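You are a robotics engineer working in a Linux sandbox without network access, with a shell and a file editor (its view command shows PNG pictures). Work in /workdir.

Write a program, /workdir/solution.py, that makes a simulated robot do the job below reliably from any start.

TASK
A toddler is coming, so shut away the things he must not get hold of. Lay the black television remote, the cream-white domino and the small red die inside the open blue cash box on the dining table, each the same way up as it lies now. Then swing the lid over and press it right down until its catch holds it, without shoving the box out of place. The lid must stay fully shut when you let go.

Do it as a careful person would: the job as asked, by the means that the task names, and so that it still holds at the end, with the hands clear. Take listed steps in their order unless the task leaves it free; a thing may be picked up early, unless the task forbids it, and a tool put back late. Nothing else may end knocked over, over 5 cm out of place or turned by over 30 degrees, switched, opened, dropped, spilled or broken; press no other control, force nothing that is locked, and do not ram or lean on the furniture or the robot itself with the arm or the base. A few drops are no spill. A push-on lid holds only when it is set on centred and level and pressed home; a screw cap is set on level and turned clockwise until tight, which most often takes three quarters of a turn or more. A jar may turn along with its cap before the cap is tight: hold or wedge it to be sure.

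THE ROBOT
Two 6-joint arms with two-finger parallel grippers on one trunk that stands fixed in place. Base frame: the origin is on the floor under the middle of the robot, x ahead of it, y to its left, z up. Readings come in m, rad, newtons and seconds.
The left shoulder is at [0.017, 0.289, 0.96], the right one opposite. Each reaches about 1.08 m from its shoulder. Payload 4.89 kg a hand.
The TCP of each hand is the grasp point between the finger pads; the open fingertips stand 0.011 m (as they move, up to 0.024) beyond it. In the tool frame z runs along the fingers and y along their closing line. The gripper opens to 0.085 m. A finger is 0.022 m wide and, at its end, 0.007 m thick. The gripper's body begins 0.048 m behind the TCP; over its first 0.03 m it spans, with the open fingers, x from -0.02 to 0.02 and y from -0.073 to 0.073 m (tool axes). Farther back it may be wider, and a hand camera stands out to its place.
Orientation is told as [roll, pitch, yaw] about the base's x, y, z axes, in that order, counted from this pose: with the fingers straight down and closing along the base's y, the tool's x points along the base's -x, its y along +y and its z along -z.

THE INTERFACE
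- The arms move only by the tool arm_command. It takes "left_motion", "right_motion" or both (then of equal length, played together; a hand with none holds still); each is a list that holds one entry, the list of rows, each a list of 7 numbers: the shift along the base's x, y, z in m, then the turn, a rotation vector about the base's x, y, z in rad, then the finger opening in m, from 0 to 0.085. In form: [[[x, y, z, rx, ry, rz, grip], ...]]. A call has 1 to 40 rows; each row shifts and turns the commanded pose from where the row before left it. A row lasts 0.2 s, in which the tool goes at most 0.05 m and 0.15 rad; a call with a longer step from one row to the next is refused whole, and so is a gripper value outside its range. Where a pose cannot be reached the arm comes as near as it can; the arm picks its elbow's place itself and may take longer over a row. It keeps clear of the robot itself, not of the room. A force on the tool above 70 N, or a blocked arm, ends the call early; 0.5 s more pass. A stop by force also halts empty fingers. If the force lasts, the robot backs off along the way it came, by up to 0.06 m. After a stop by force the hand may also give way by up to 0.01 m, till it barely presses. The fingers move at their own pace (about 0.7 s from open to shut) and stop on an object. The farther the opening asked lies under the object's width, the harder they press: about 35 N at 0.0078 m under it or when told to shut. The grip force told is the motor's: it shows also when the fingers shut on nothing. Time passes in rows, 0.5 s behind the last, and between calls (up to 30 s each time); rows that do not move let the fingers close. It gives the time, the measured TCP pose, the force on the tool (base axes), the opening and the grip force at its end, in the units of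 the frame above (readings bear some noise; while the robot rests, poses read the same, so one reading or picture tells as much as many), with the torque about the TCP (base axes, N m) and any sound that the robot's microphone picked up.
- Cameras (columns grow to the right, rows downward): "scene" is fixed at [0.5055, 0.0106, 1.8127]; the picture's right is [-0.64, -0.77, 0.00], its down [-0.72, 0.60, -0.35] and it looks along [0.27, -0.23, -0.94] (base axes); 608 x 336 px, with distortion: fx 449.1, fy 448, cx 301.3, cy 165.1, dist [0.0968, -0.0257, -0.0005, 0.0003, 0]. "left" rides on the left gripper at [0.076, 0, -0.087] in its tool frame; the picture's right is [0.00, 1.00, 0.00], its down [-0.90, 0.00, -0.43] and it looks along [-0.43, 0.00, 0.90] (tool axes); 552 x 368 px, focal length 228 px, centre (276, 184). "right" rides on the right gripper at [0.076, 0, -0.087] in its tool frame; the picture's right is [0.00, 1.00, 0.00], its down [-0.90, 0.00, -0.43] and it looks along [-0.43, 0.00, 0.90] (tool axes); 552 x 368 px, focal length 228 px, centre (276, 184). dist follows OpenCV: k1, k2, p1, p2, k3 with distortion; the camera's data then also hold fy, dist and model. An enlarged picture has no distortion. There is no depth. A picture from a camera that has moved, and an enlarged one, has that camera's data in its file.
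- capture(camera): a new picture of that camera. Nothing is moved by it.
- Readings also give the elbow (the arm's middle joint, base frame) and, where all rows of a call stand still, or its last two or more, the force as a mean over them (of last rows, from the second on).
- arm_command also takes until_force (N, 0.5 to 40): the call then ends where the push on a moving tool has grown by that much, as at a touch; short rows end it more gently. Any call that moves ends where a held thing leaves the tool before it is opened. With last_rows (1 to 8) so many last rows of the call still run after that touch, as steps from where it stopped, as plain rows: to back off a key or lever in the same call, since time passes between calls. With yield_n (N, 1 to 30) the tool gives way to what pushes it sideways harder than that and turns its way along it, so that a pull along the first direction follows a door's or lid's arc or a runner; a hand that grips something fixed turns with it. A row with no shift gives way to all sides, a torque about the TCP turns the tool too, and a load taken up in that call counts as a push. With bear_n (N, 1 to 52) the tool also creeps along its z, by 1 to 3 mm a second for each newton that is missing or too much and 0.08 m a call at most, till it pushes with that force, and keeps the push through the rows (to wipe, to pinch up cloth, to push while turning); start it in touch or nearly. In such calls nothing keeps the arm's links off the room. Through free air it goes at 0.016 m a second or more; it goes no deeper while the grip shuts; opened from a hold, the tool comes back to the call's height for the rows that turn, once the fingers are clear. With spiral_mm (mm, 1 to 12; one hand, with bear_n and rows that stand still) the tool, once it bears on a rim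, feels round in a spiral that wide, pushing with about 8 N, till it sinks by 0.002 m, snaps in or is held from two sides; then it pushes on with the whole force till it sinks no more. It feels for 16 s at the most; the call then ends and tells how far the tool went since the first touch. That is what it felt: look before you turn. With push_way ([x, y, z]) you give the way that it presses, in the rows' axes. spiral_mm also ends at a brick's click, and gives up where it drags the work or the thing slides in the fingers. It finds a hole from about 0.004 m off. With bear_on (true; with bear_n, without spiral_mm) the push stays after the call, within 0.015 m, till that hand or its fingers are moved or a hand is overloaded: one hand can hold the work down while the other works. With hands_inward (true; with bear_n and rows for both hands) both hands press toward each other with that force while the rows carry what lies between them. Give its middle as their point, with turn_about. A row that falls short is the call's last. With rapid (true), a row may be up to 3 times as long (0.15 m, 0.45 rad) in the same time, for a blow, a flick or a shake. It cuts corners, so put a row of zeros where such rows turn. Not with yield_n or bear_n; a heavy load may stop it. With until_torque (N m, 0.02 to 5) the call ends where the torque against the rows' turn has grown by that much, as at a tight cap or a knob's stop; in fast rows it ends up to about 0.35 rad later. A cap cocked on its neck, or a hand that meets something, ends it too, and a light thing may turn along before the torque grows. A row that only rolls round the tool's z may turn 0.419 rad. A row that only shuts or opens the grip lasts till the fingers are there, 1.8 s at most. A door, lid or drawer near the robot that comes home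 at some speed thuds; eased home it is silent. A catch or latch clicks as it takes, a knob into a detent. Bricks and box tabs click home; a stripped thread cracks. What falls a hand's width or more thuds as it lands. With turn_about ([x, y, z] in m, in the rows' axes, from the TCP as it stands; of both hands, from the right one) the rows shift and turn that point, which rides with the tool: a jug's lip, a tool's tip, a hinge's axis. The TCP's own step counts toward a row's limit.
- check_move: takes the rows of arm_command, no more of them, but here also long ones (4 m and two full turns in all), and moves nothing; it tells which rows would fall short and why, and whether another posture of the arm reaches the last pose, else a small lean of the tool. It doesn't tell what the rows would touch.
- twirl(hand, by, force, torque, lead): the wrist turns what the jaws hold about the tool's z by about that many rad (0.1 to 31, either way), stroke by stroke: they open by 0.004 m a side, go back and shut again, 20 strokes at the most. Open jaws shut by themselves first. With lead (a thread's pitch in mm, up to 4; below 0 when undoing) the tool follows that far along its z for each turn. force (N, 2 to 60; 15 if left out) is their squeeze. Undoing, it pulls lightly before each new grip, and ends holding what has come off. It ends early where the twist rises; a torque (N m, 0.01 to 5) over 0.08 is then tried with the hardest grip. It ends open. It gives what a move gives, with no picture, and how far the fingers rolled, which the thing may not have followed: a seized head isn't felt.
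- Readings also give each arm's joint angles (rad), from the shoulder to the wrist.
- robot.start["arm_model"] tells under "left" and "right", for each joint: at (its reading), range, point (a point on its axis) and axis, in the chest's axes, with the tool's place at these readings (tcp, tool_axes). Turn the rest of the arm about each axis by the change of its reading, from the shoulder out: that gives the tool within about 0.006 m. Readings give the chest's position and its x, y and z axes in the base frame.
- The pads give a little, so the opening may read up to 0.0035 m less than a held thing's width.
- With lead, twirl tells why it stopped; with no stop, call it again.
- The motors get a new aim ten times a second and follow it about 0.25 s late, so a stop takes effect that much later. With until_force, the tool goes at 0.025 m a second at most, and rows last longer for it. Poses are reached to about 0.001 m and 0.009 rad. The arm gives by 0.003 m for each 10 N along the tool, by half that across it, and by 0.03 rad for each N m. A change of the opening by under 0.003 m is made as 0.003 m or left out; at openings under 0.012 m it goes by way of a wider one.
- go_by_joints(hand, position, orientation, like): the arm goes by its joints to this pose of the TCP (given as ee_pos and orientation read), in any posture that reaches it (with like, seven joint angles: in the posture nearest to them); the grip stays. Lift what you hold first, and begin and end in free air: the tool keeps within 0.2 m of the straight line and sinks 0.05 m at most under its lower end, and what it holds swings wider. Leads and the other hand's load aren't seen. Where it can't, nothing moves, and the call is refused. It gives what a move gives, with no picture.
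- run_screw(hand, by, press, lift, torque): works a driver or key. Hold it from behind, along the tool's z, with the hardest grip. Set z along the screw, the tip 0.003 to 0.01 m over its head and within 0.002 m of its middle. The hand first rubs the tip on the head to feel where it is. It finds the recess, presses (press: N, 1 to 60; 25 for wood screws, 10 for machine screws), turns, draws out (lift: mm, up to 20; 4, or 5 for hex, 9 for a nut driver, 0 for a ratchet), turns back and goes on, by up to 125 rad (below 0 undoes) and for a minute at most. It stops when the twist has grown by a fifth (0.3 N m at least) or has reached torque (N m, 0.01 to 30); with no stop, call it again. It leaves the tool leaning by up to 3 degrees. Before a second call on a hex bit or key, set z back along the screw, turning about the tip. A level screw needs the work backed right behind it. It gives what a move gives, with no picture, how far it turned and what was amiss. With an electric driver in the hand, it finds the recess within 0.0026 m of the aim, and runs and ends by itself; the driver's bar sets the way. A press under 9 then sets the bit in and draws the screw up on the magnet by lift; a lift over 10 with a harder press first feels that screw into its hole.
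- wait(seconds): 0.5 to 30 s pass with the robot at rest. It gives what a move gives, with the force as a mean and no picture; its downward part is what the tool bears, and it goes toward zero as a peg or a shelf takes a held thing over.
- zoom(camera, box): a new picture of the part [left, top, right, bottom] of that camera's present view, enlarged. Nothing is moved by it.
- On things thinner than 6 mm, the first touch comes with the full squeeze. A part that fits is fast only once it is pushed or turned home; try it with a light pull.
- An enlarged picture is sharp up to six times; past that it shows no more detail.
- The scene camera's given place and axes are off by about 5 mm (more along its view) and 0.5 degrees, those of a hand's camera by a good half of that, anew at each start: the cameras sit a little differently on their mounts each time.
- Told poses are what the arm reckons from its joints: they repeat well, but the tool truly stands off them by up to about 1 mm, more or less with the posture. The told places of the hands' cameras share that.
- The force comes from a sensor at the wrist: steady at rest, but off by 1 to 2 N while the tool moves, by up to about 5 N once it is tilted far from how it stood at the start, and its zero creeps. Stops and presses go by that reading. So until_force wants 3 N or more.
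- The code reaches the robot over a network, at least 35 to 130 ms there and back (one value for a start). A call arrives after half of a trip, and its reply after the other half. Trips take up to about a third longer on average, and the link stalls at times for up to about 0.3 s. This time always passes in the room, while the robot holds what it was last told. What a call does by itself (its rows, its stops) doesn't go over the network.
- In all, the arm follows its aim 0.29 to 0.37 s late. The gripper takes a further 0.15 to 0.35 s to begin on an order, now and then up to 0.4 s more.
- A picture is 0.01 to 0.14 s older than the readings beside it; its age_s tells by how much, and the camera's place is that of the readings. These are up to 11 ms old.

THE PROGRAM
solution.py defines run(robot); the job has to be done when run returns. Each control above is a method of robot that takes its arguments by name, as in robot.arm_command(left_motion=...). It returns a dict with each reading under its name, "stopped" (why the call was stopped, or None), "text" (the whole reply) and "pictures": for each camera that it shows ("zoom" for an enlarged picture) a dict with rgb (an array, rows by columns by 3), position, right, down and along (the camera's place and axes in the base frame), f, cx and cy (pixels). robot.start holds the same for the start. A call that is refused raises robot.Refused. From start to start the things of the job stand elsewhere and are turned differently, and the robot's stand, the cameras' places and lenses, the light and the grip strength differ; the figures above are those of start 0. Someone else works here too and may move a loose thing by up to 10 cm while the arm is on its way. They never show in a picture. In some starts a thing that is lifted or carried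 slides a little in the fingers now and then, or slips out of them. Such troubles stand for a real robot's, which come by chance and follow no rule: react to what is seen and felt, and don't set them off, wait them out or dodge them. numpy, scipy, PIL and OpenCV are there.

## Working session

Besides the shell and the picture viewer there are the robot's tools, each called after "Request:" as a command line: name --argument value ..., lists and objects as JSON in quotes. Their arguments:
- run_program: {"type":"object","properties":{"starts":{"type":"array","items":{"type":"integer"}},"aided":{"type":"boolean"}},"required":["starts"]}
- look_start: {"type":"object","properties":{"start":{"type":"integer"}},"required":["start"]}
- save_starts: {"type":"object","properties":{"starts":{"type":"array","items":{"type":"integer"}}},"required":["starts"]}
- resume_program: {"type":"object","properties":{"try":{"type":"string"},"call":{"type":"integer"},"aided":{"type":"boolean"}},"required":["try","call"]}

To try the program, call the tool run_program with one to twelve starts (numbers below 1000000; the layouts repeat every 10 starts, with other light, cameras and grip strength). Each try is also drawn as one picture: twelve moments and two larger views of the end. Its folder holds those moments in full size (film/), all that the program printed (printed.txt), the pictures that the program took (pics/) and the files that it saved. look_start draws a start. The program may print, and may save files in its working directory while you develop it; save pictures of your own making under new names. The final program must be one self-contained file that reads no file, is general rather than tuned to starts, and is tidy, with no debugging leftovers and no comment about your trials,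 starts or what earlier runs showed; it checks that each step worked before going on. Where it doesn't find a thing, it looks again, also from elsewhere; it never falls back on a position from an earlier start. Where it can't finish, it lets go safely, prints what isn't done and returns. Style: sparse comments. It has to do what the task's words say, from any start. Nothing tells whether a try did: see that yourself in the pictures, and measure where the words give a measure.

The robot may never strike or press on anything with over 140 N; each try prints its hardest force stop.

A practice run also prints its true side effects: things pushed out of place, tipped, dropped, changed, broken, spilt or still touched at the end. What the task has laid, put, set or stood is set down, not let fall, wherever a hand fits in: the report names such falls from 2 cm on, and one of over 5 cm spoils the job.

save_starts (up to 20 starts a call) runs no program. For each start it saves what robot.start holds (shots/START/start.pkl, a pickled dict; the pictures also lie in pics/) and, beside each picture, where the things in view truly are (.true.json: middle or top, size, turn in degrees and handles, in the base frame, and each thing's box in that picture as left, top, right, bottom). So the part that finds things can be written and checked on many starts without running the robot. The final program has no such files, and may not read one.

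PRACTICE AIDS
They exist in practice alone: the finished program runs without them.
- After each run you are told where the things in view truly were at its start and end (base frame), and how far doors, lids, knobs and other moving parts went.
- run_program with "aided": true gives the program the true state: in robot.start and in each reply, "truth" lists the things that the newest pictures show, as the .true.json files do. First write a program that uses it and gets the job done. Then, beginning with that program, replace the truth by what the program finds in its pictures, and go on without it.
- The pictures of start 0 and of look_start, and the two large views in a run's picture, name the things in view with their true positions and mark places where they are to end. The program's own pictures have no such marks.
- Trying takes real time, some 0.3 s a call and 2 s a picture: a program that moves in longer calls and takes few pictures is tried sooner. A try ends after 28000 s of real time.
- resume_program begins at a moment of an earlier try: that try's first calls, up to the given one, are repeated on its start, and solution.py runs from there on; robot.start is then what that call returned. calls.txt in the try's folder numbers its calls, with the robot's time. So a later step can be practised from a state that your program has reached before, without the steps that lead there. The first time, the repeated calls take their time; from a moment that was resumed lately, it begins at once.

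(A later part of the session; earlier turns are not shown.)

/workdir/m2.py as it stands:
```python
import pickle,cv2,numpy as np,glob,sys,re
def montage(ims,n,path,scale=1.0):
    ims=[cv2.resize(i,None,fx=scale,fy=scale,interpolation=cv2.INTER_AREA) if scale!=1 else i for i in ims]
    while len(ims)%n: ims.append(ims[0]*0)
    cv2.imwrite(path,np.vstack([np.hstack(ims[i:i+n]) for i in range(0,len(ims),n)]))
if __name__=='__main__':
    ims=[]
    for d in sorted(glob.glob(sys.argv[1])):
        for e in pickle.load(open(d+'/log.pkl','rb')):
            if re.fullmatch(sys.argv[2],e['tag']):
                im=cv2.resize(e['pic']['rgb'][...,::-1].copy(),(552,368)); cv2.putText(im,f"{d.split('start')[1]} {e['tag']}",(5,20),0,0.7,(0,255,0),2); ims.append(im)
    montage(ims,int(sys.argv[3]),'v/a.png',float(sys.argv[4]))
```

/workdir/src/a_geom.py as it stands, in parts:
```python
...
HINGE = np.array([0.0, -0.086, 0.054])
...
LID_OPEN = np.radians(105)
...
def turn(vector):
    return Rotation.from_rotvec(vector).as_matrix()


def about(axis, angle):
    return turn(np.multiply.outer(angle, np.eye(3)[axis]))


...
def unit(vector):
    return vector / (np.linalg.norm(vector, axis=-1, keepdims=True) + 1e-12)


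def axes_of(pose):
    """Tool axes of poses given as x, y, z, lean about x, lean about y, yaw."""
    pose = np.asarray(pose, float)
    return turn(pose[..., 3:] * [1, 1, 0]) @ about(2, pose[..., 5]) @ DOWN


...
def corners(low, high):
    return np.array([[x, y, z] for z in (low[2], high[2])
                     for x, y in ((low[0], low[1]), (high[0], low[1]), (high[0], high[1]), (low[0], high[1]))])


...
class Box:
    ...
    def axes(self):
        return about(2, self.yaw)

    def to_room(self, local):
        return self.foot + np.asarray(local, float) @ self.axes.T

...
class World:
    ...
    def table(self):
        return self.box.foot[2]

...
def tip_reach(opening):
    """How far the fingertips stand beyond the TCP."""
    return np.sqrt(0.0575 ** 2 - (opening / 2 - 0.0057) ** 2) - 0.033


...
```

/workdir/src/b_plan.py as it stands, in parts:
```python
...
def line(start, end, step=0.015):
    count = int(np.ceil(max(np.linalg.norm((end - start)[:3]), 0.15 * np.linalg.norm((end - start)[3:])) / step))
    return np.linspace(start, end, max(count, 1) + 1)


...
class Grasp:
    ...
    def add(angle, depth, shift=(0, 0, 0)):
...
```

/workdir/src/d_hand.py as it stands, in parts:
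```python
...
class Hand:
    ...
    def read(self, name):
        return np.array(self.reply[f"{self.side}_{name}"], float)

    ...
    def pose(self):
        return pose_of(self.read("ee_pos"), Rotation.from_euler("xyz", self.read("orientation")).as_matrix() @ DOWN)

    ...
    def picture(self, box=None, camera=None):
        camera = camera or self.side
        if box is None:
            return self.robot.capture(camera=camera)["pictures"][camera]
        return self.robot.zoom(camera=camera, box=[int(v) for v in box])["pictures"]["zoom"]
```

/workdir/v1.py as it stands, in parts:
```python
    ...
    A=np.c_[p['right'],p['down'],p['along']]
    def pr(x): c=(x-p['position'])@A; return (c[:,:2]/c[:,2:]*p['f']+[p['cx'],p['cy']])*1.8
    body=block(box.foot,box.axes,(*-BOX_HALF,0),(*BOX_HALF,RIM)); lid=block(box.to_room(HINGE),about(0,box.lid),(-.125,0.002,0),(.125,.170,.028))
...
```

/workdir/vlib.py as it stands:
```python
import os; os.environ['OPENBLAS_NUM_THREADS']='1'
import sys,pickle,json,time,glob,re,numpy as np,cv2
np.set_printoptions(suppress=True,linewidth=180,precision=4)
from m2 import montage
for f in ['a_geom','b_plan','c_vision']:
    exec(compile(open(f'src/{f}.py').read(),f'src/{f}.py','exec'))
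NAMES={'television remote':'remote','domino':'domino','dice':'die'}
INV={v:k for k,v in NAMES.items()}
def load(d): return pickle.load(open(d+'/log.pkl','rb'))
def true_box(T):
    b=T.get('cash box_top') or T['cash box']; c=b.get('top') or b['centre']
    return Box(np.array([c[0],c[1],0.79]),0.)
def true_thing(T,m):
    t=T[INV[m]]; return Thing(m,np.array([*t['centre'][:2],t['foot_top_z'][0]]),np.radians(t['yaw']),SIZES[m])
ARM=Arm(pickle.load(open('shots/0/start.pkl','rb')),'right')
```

View /workdir/v/a.png

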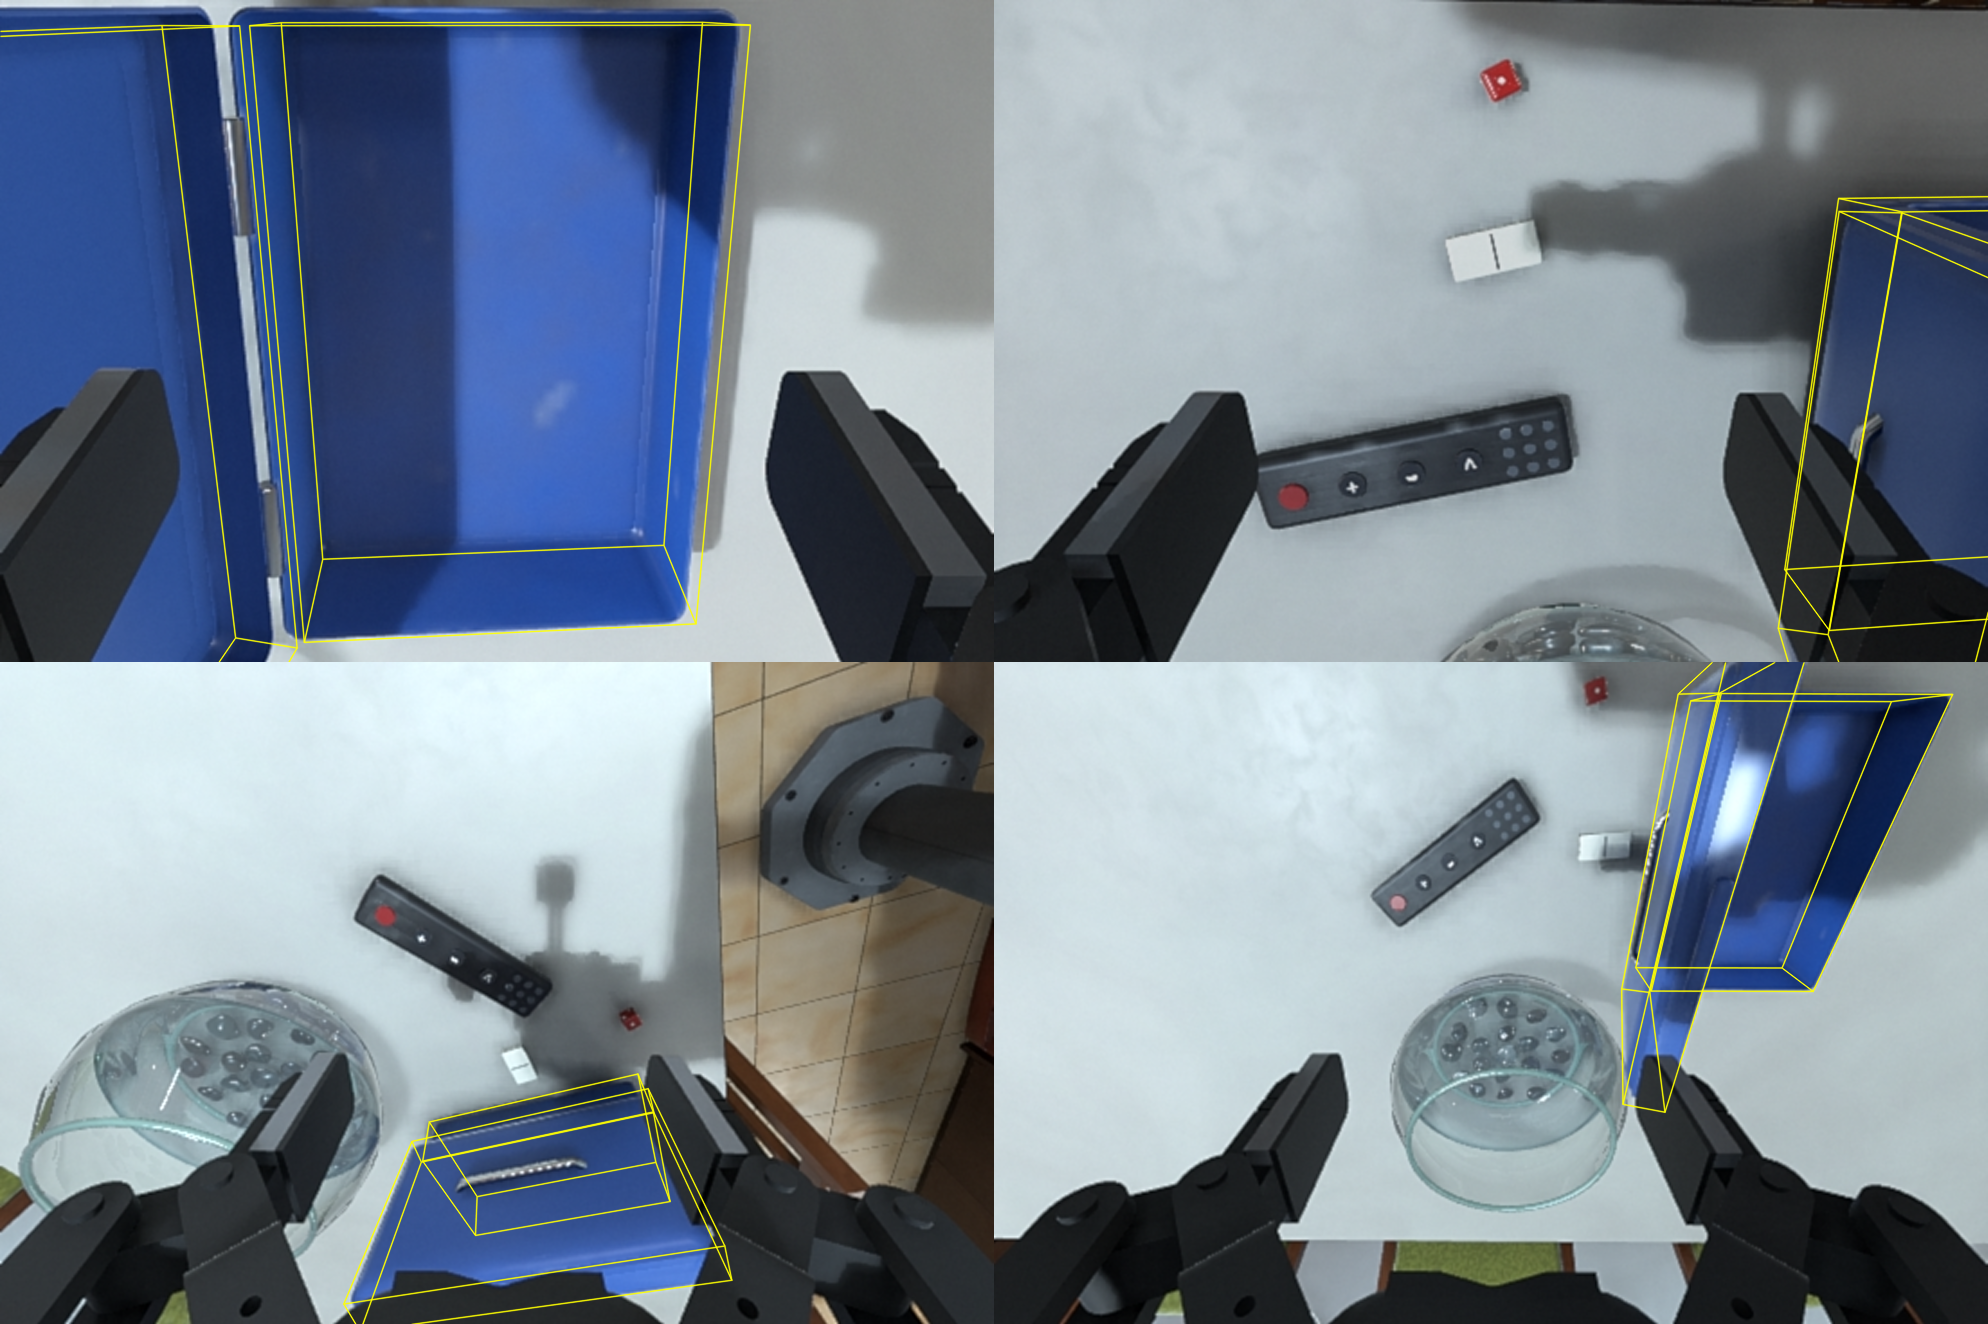

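```bash
cd /workdir && cat > src/c_vision.py <<'E'


# ---------------------------------------------------------------- seeing

class View:
    """A picture, its camera and the parts of it that no hand hides."""

    def __init__(self, picture, mount=None):
        rgb, self.f, self.centre = picture["rgb"], picture["f"], np.array([picture["cx"], picture["cy"]]) - 0.5
        if "dist" in picture:
            lens = np.array([[self.f, 0, self.centre[0]], [0, picture["fy"], self.centre[1]], [0, 0, 1]])
            rgb = cv2.undistort(rgb, lens, np.array(picture["dist"]), None, lens * [1, self.f / picture["fy"], 1])
        self.rgb = rgb.astype(np.float32)
        self.told = np.array(picture["position"]), np.c_[picture["right"], picture["down"], picture["along"]]
        self.on_hand = mount is not None
        self.remount(mount)
        self.free = np.pad(np.ones((rgb.shape[0] - 6, rgb.shape[1] - 6), np.float32), 3)

    def remount(self, mount):
        """Corrects the camera's told place by a shift and a turn in its own axes."""
        self.eye, self.axes = self.told
        if self.on_hand:
            self.eye, self.axes = self.eye + self.axes @ mount[:3], self.axes @ turn(mount[3:])

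    def project(self, points):
        local = (points - self.eye) @ self.axes
        return local[..., :2] / np.maximum(local[..., 2:], 0.01) * self.f + self.centre

    def ray(self, pixel):
        return unit(self.axes @ [*(pixel - self.centre), self.f])

    def cover(self, shapes):
        """Mask of the convex hulls of groups of points."""
        mask = np.zeros(self.free.shape, np.uint8)
        for shape in shapes:
            cv2.fillConvexPoly(mask, cv2.convexHull(np.round(self.project(shape) * 4).astype(np.int32)), 1, shift=2)
        return mask.astype(np.float32)

    def hide_hand(self, pose, opening):
        tip, face = tip_reach(opening), opening / 2
        parts = [corners((-0.036, -0.045, -0.1), (0.036, 0.045, -0.065))]
        for side in ([1, 1, 1], [1, -1, 1]):
            pad = corners((-0.014, face - 0.003, tip - 0.045), (0.014, face + 0.012, tip + 0.003))
            links = corners((-0.022, face - 0.003, tip - 0.055), (0.022, face + 0.036, tip - 0.04))
            root = corners((-0.022, 0.004, -0.085), (0.022, 0.07, -0.075))
            parts += [pad * side, np.r_[links, root] * side]
        self.free *= 1 - self.cover([pose[:3] + part @ axes_of(pose).T for part in parts])

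    def tint(self):
        """The colour of the paler half of the picture, which is mostly table."""
        pixels = self.rgb[::3, ::3][self.free[::3, ::3] > 0]
        pale = pixels[pixels.min(1) >= np.median(pixels.min(1))] + 1
        return np.median(pale / pale.mean(1, keepdims=True), axis=0).astype(np.float32)

    def logs(self, tint):
        return np.log(cv2.GaussianBlur(self.rgb, (0, 0), 0.7) / tint + 12).transpose(2, 0, 1)


def sample(image, pixels):
    flat = pixels.reshape(-1, 2).astype(np.float32)
    grid = np.resize(flat, (len(flat) // 1024 + 1, 1024, 2))
    return cv2.remap(image, grid, None, cv2.INTER_LINEAR).ravel()[:len(flat)].reshape(pixels.shape[:-1])


def ring(half, inset, height):
    angles = np.radians(np.add.outer(np.arange(0, 360, 90), [0, 30, 60, 90]))
    signs = np.array([[1, 1], [-1, 1], [-1, -1], [1, -1]])[:, None]
    points = signs * (half - P['rc']) + (P['rc'] - inset) * np.stack([np.cos(angles), np.sin(angles)], axis=-1)
    return np.c_[points.reshape(-1, 2), np.full(16, height)]

P=dict(rc=0.01,hx=0.125,hy=0.084,rim=0.053,foot=0.0,lx=0.125,ly=0.084,lo=0.086,l0=0.0,lt=0.028,lr=0.01)

def box_shapes(box):
    """Points whose convex hulls are the box's body and its lid."""
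    half, lid_half = np.array([P['hx'], P['hy']]), np.array([P['lx'], P['ly']])
    body = np.r_[ring(half, P['foot'], 0), ring(half, 0, P['rim'])]
    lid = np.concatenate([ring(lid_half, 0, P['l0'])] + [ring(lid_half, P['lr'] * (1 - np.cos(a)), P['lt'] - P['lr'] * (1 - np.sin(a)))
                                                  for a in np.radians([0, 30, 60, 90])])
    return box.to_room([*body, *(HINGE + (lid + [0, P['lo'], 0]) @ about(0, box.lid).T)]).reshape(-1, 3)


def blue_of(view):
    red, green, blue = view.logs(view.tint())
    return np.clip((blue - 0.7 * red - 0.3 * green - 0.12) / 0.3, 0, 1)


def box_edges(view, blue, box, reach):
    """Points of the box's outline, as blends of its shape's points, with their normals and the edges found there."""
    points = box_shapes(box)
    pixels, blends, normals = view.project(points), [], []
    for part in np.split(np.arange(len(points)), [32]):
        hull = part[cv2.convexHull(pixels[part].astype(np.float32), returnPoints=False)[:, 0]]
        sides = pixels[np.roll(hull, -1)] - pixels[hull]
        ends = np.r_[0, np.cumsum(np.linalg.norm(sides, axis=1))]
        side, share = np.divmod(np.interp(np.linspace(0, ends[-1], 150, False), ends, np.arange(len(ends))), 1)
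        side, share, one = side.astype(int), share[:, None], np.eye(len(points))
        blends.append(one[hull[side]] * (1 - share) + one[np.roll(hull, -1)[side]] * share)
        normals.append(unit(sides[side] @ [[0, -1], [1, 0]]))
    blends, normals = np.concatenate(blends), np.concatenate(normals)
    steps = np.arange(-reach, reach + 0.1, 0.5)
    probes = view.project(blends @ points)[:, None] + steps[:, None] * normals[:, None]
    profiles = sample(blue, probes)
    fall = np.cumsum(profiles - 0.5, axis=1)
    near = np.abs(np.arange(len(steps)) - fall.argmax(1)[:, None]) <= 4
    offsets = steps[near.argmax(1)] + 0.5 * (profiles * near).sum(1) - 0.25
    good = (sample(view.free, probes).min(1) > 0.9) & (sample(view.cover(np.split(points, [32])), probes[:, -1]) < 0.1)
    good &= fall.max(1) - np.maximum(fall[:, 0], fall[:, -1]) > 0.5
    return blends[good], normals[good], (probes[:, len(steps) // 2] + offsets[:, None] * normals)[good]


def fit_box(views, box, reaches, mount=None):
    """Fits the box's outline to the blue in the views; with a mount, also how the hand's camera sits."""
    blues = [blue_of(view) for view in views]
    start = np.r_[box.foot, box.yaw, box.lid, 0, np.zeros(6) if mount is None else mount]
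    usual = np.r_[start[:4], LID_OPEN, np.zeros(7)]
    spread = np.r_[1, 1, 1, 10, 0.02, 0.5, np.repeat([0.003, 0.005], 3) * (0.01 if mount is None else 1)]

    def boxed(values):
        for view in views:
            view.remount(values[6:])
        return Box(values[:3], *values[3:5])

    def misses(values, edges):
        points = box_shapes(boxed(values))
        return np.concatenate([((view.project(blends @ points) - found) * normals).sum(1) + values[5]
                               for view, (blends, normals, found) in zip(views, edges)])

    values = start
    for reach in reaches:
        edges = [box_edges(view, blue, boxed(values), reach) for view, blue in zip(views, blues)]
        for _ in range(3):
            miss = misses(values, edges)
            slopes = np.array([misses(values + step, edges) - miss for step in 1e-4 * np.diag(spread)]).T / 1e-4
            weights = 0.1 / (1 + (miss / (0.2 * reach)) ** 2)
            pull = slopes.T @ (weights * miss) + (values - usual) / spread
            values = values - spread * np.linalg.solve(slopes.T * weights @ slopes + np.eye(12), pull)
    global DEBUG; DEBUG = edges, misses(values, edges), values
    return boxed(values), values[6:]
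E
cat > v2.py <<'E'
from vlib import *
def mkview(e,mount=None):
    v=View(e['pic'],None if 'scene' in e['tag'] else (np.zeros(6) if mount is None else mount))
    if v.on_hand: v.hide_hand(e['pose'],e['width'])
    return v
if __name__=='__main__':
  tags=sys.argv[1]; ims=[]
  for d in sorted(glob.glob('runs/010_*')):
    L={e['tag']:e for e in load(d)}; tb=true_box(L['A']['truth']); views=[mkview(L[t]) for t in tags]
    t=time.time(); box,mount=fit_box(views,replace(tb,foot=tb.foot+[.005,-.005,.005]),(12,6,4,4),np.zeros(6))
    print(d[-2:],((box.foot-tb.foot)*1000).round(1),np.degrees([box.yaw,box.lid]).round(2),'grow %.2f'%DEBUG[2][5] if 0 else '',(mount[:3]*1000).round(1),np.degrees(mount[3:]).round(2),'t %.1f'%(time.time()-t),end=' ')
    import vlib; edges,miss,values=vlib.DEBUG; print('n',len(miss),'med %.2f grow %.2f'%(np.median(abs(miss)),values[5]))
    if d[-2:] in sys.argv[2:]:
        k=0
        for v,(b,n,f) in zip(views,edges):
            im=cv2.resize((v.rgb*(0.6+0.4*v.free[...,None]))[...,::-1].astype(np.uint8),None,fx=1.2,fy=1.2)
            for q,nn,m in zip(f,n,miss[k:k+len(f)]):
                cv2.line(im,tuple(((q+.5)*1.2*16).astype(int)),tuple(((q+.5-nn*m*8)*1.2*16).astype(int)),(0,255,255),1,cv2.LINE_AA,4)
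            k+=len(f); ims.append(im)
  if ims: montage(ims,3,'v/a.png')
E
python v2.py AEBCDF 41 46
```

```text
36 [ 0.8  3.1 -6. ] [ -0.29 105.56]  [ 0.1 -2.4  0. ] [-0.13  0.11  0.39] t 0.1 n 616 med 0.40 grow -1.11
37 [-2.   0.3  4.8] [  0.1  105.21]  [-2.4 -0.4 -2.2] [ 0.01 -0.08  0.19] t 0.1 n 600 med 0.50 grow -1.06
38 [-0.3 -0.5 -0.3] [  0.02 105.37]  [-2.   0.4 -1.8] [0.04 0.14 0.49] t 0.1 n 605 med 0.47 grow -1.02
39 [-2.  -2.9  1.7] [  0.28 105.27]  [-1.6  0.  -1.6] [-0.09  0.04  0.28] t 0.1 n 642 med 0.48 grow -1.07
40 [-2.4 -0.7  6.5] [  0.05 105.13]  [ 1.4 -1.2 -1. ] [0.11 0.12 0.27] t 0.1 n 633 med 0.42 grow -0.90
41 [-0.1  1.   1.3] [ -0.29 105.38]  [ 0.4 -1.6 -0.3] [-0.1  -0.02  0.05] t 0.1 n 638 med 0.49 grow -0.84
42 [ 1.7  1.3 -2.3] [  0.03 105.54]  [-1.9 -1.  -1.4] [-0.    0.08  0.28] t 0.1 n 638 med 0.44 grow -1.09
43 [ 0.   1.8 -2.7] [  0.21 105.66]  [ 1.2 -4.5 -1.7] [-0.03  0.23  0.34] t 0.1 n 608 med 0.43 grow -1.10
44 [0.8 3.1 1.1] [ -0.33 105.65]  [ 1.8 -2.8  0. ] [-0.19 -0.18  0.12] t 0.1 n 586 med 0.36 grow -1.05
45 [-0.   0.6 -1.2] [  0.07 105.52]  [ 0.8 -4.6 -3.2] [0.4  0.04 0.36] t 0.1 n 591 med 0.36 grow -1.10
46 [ 1.   1.5 -1. ] [ -0.05 105.73]  [ 0.2 -4.1 -2. ] [-0.02  0.11  0.32] t 0.1 n 572 med 0.43 grow -1.11
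47 [-0.5  2.4  4.6] [  0.17 105.33]  [ 1.9 -2.5 -0.4] [ 0.06 -0.01  0.12] t 0.1 n 627 med 0.34 grow -1.13
```

View /workdir/v/a.png

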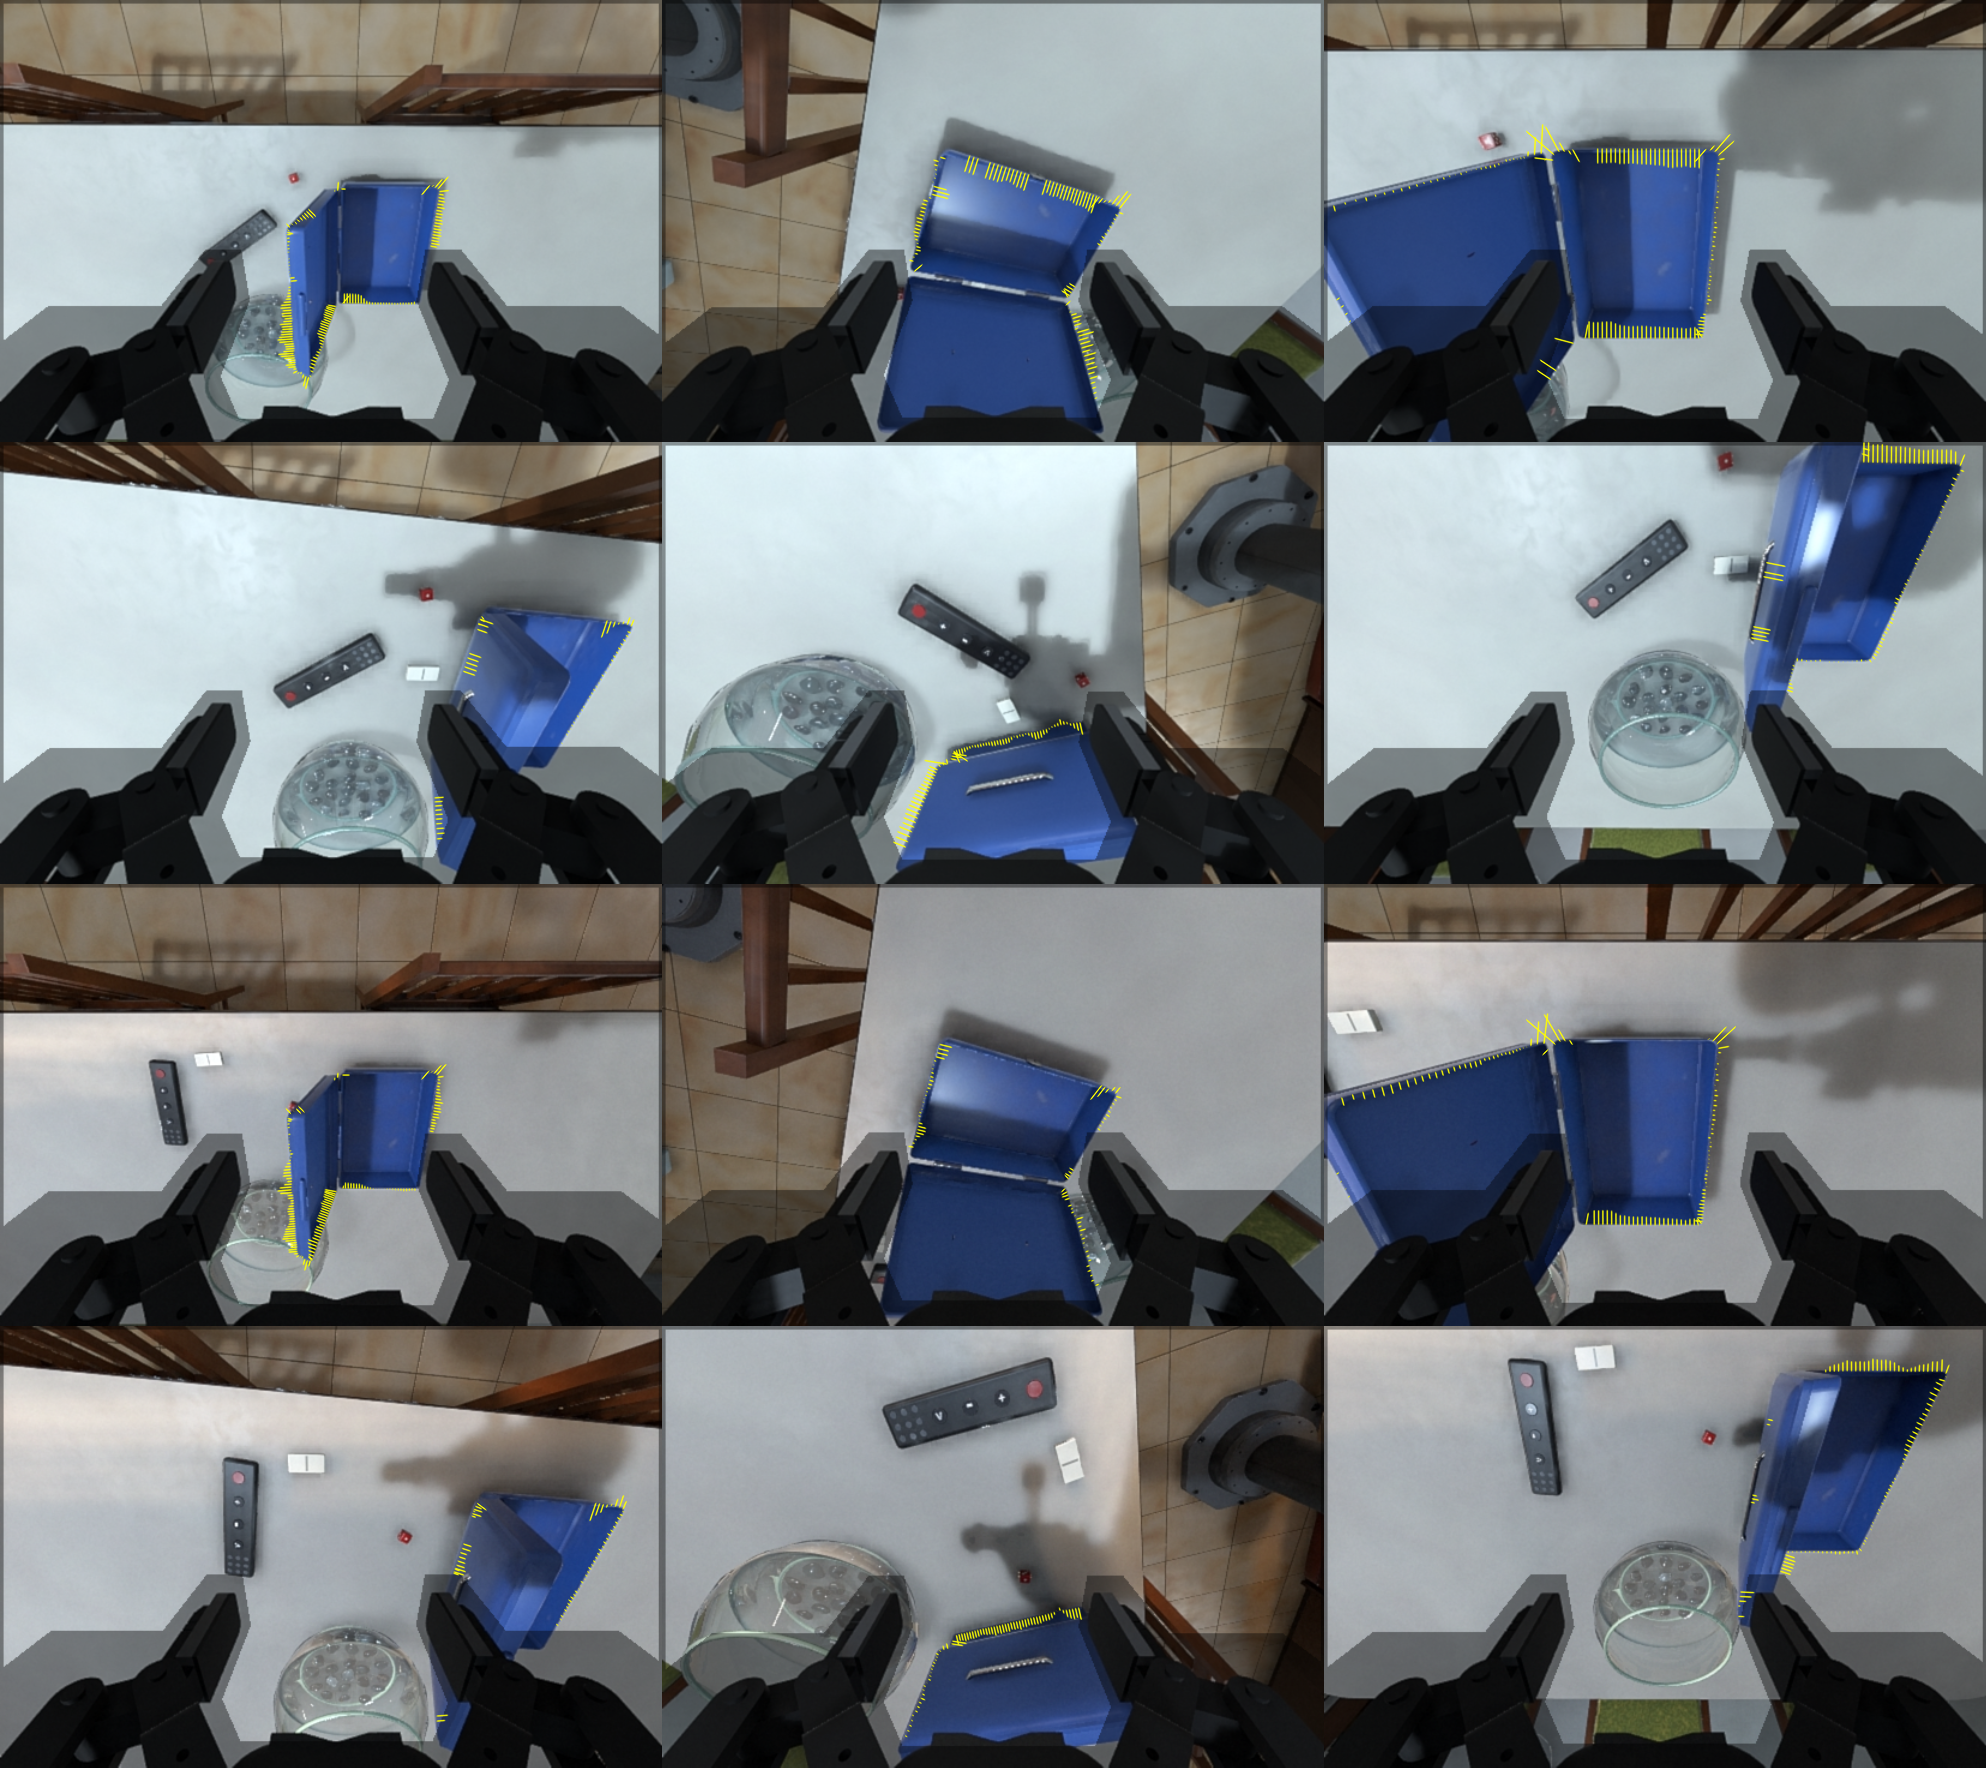

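```bash
cd /workdir && python - <<'E'
s=open('src/c_vision.py').read()
old=s[s.index("    profiles = sample(blue, probes)"):s.index("def fit_box")]
new='''    profiles = sample(blue, probes)
    good = (sample(view.free, probes).min(1) > 0.9) & (sample(view.cover(np.split(points, [32])), probes[:, -1]) < 0.1)
    good &= (profiles[:, 0] > P.get('in', 0.5)) & (profiles[:, -1] < 0.5)
    if reach > 5:
        offsets = steps[np.cumsum(profiles - 0.5, axis=1).argmax(1)]
    else:
        rise = np.diff(sample(cv2.GaussianBlur(view.rgb[..., 0], (0, 0), 0.7), probes), axis=1)
        peaks = np.maximum(rise - 0.6 * rise.max(1, keepdims=True), 0) + 1e-6
        offsets = peaks @ (steps[1:] - 0.25) / peaks.sum(1)
        good &= rise.max(1) > 3
    return blends[good], normals[good], (probes[:, len(steps) // 2] + offsets[:, None] * normals)[good]


'''
s=s.replace(old,new).replace("rc=0.01,","rc=0.006,")
open('src/c_vision.py','w').write(s)
E
python v2.py AEBCDF 41 46
cat > v3.py <<'E'
from v2 import *
import vlib
D=[]
for d in sorted(glob.glob('runs/010_*')):
    L={e['tag']:e for e in load(d)}; tb=true_box(L['A']['truth']); views=[mkview(L[t]) for t in 'AEBCDF']
    D.append([views,tb,np.zeros(6)])
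names=list(P)
for it in range(3):
    E=[]
    for x in D:
        views,tb,_=x
        box,x[2]=fit_box(views,tb,(10,6,4,4),np.zeros(6)); E.append(vlib.DEBUG[0])
    def res(v):
        P.update(zip(names,v[:len(names)])); out=[]
        for k,((views,tb,_),edges) in enumerate(zip(D,E)):
            m=v[len(names)+1+6*k:][:6]; pts=box_shapes(tb)
            for view,(b,n,f) in zip(views,edges):
                view.remount(m); out.append(((view.project(b@pts)-f)*n).sum(1)+v[len(names)])
            out.append(m/np.repeat([.003,.005],3))
        return np.concatenate(out)
    v0=np.r_[[P[n] for n in names],0,np.concatenate([x[2] for x in D])]
    r=least_squares(res,v0,loss='cauchy',f_scale=0.6,x_scale=np.r_[[.001]*len(names),1,np.tile(np.repeat([.003,.005],3),len(D))],max_nfev=15); res(r.x)
    print({k:round(v,4) for k,v in P.items()},'grow',r.x[len(names)],np.median(abs(r.fun)))
M=r.x[len(names)+1:].reshape(-1,6); print(np.c_[M[:,:3]*1000,np.degrees(M[:,3:])].round(2))
E
python v3.py
```

```text
36 [-0.3 -0.1 -7.2] [  0.13 104.55]  [-0.3 -2.2 -0.7] [-0.24 -0.14 -0.03] t 0.1 n 748 med 0.39 grow -1.13
37 [-0.4  2.3  2.6] [  0.   104.68]  [-0.4  0.8 -0.3] [ 0.06 -0.14  0.09] t 0.1 n 656 med 0.27 grow -1.20
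38 [ 0.2 -1.3 -4.3] [ -0.06 104.68]  [-1.5  0.1 -0.1] [ 0.08 -0.    0.32] t 0.1 n 660 med 0.26 grow -0.83
39 [-0.7 -2.8 -2.2] [  0.01 104.66]  [-0.4  0.2  0.5] [-0.08 -0.14  0.18] t 0.1 n 718 med 0.32 grow -0.98
40 [-1.4 -1.7  2.7] [ -0.   104.47]  [ 1.1 -1.   1. ] [ 0.16 -0.01  0.07] t 0.1 n 663 med 0.31 grow -0.88
41 [-0.7 -1.8  0.5] [ -0.06 104.63]  [-0.1 -0.8  0.2] [-0.11 -0.2  -0.15] t 0.1 n 715 med 0.45 grow -0.89
42 [ 1.2 -2.4 -4.3] [  0.24 104.5 ]  [-1.9 -1.1 -0.1] [-0.06 -0.18  0.1 ] t 0.1 n 722 med 0.42 grow -0.82
43 [-0.1 -1.3 -5.1] [  0.28 104.67]  [ 1.3 -4.2 -0.5] [-0.02 -0.04  0.1 ] t 0.1 n 698 med 0.41 grow -1.03
44 [-0.6 -0.5 -0.9] [  0.01 104.8 ]  [ 0.5 -2.3 -0.4] [-0.15 -0.43 -0.26] t 0.1 n 733 med 0.51 grow -1.00
45 [ 0.3 -2.2 -3.6] [  0.14 104.64]  [ 0.9 -5.2 -1.5] [ 0.34 -0.17  0.2 ] t 0.1 n 660 med 0.33 grow -0.97
46 [ 0.7 -1.  -1.5] [  0.09 104.87]  [-0.  -2.6 -1.4] [ 0.19 -0.03  0.06] t 0.1 n 692 med 0.44 grow -1.44
47 [-0.9  1.   3.2] [  0.01 104.83]  [ 1.8 -3.2 -0.8] [ 0.13 -0.16  0.06] t 0.1 n 727 med 0.42 grow -1.15
{'rc': np.float64(0.0076), 'hx': np.float64(0.1242), 'hy': np.float64(0.0822), 'rim': np.float64(0.0509), 'foot': np.float64(0.0018), 'lx': np.float64(0.1238), 'ly': np.float64(0.0818), 'lo': np.float64(0.0862), 'l0': np.float64(0.0013), 'lt': np.float64(0.0272), 'lr': np.float64(0.0089)} grow -0.19034410448197295 0.321508173125825
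{'rc': np.float64(0.0078), 'hx': np.float64(0.1247), 'hy': np.float64(0.0836), 'rim': np.float64(0.0532), 'foot': np.float64(0.0074), 'lx': np.float64(0.1243), 'ly': np.float64(0.0835), 'lo': np.float64(0.0873), 'l0': np.float64(-0.0006), 'lt': np.float64(0.0252), 'lr': np.float64(0.0102)} grow -0.2576314881488879 0.32796748921436475
{'rc': np.float64(0.0084), 'hx': np.float64(0.1244), 'hy': np.float64(0.084), 'rim': np.float64(0.0551), 'foot': np.float64(0.0087), 'lx': np.float64(0.1241), 'ly': np.float64(0.0827), 'lo': np.float64(0.089), 'l0': np.float64(-0.0015), 'lt': np.float64(0.0247), 'lr': np.float64(0.0095)} grow -0.31449202869372045 0.29078378250865095
[[ 0.97 -0.57 -7.78 -0.74 -0.07  0.11]
 [-1.43  1.03 -0.07 -0.02 -0.12  0.03]
 [ 1.11  1.99 -4.68 -0.    0.05  0.44]
 [ 3.83  1.93 -2.54 -0.23 -0.14  0.26]
 [ 3.11  0.38  2.75  0.14  0.09  0.05]
 [ 1.97  1.07 -0.33 -0.18 -0.09 -0.29]
 [ 0.69  1.61 -5.44 -0.06 -0.09  0.2 ]
 [ 4.15 -2.32 -5.93 -0.28 -0.03  0.28]
 [ 3.52 -1.01 -2.97 -0.35 -0.57 -0.31]
 [ 4.8  -3.58 -6.77  0.22 -0.24  0.33]
 [ 2.24 -1.61 -4.81 -0.04  0.01  0.1 ]
 [ 3.   -3.24  1.23 -0.05 -0.19  0.07]]
```

```bash
cd /workdir && cat > v4.py <<'E'
from v2 import *
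ims=[]
for d in ['runs/010_start38','runs/010_start41','runs/010_start44']:
    L={e['tag']:e for e in load(d)}; tb=true_box(L['A']['truth']); views=[mkview(L[t]) for t in 'AEBCDF']
    box,mount=fit_box(views,tb,(12,6,4,4),np.zeros(6))
    e=L['F']; v=views[-1]; print(e['width'],tip_reach(e['width']))
    for side,x0 in ((-1,120),(1,332)):
        k=6; crop=np.clip((v.rgb[205:305,x0:x0+100,::-1]/255)**0.5*255,0,255).astype(np.uint8); im=cv2.resize(crop,None,fx=k,fy=k,interpolation=cv2.INTER_CUBIC)
        w=e['width']; tip=tip_reach(w)
        c=corners((-.011,w/2,tip-.0375),(.011,w/2+.007,tip))*[1,side,1]
        c=(v.project(e['pose'][:3]+c@axes_of(e['pose']).T)+.5-[x0,205])*k
        for a,b in [(i,(i+1)%4) for i in range(4)]+[(4+i,4+(i+1)%4) for i in range(4)]+[(i,i+4) for i in range(4)]:
            cv2.line(im,tuple((c[a]*16).astype(int)),tuple((c[b]*16).astype(int)),(0,255,255),1,cv2.LINE_AA,4)
        ims.append(im)
montage(ims[0::2]+ims[1::2],3,'v/a.png')
E
python v4.py
```

```text
0.0853 0.011056185717785424
0.0853 0.011056185717785424
0.0852 0.011098072520236077
```

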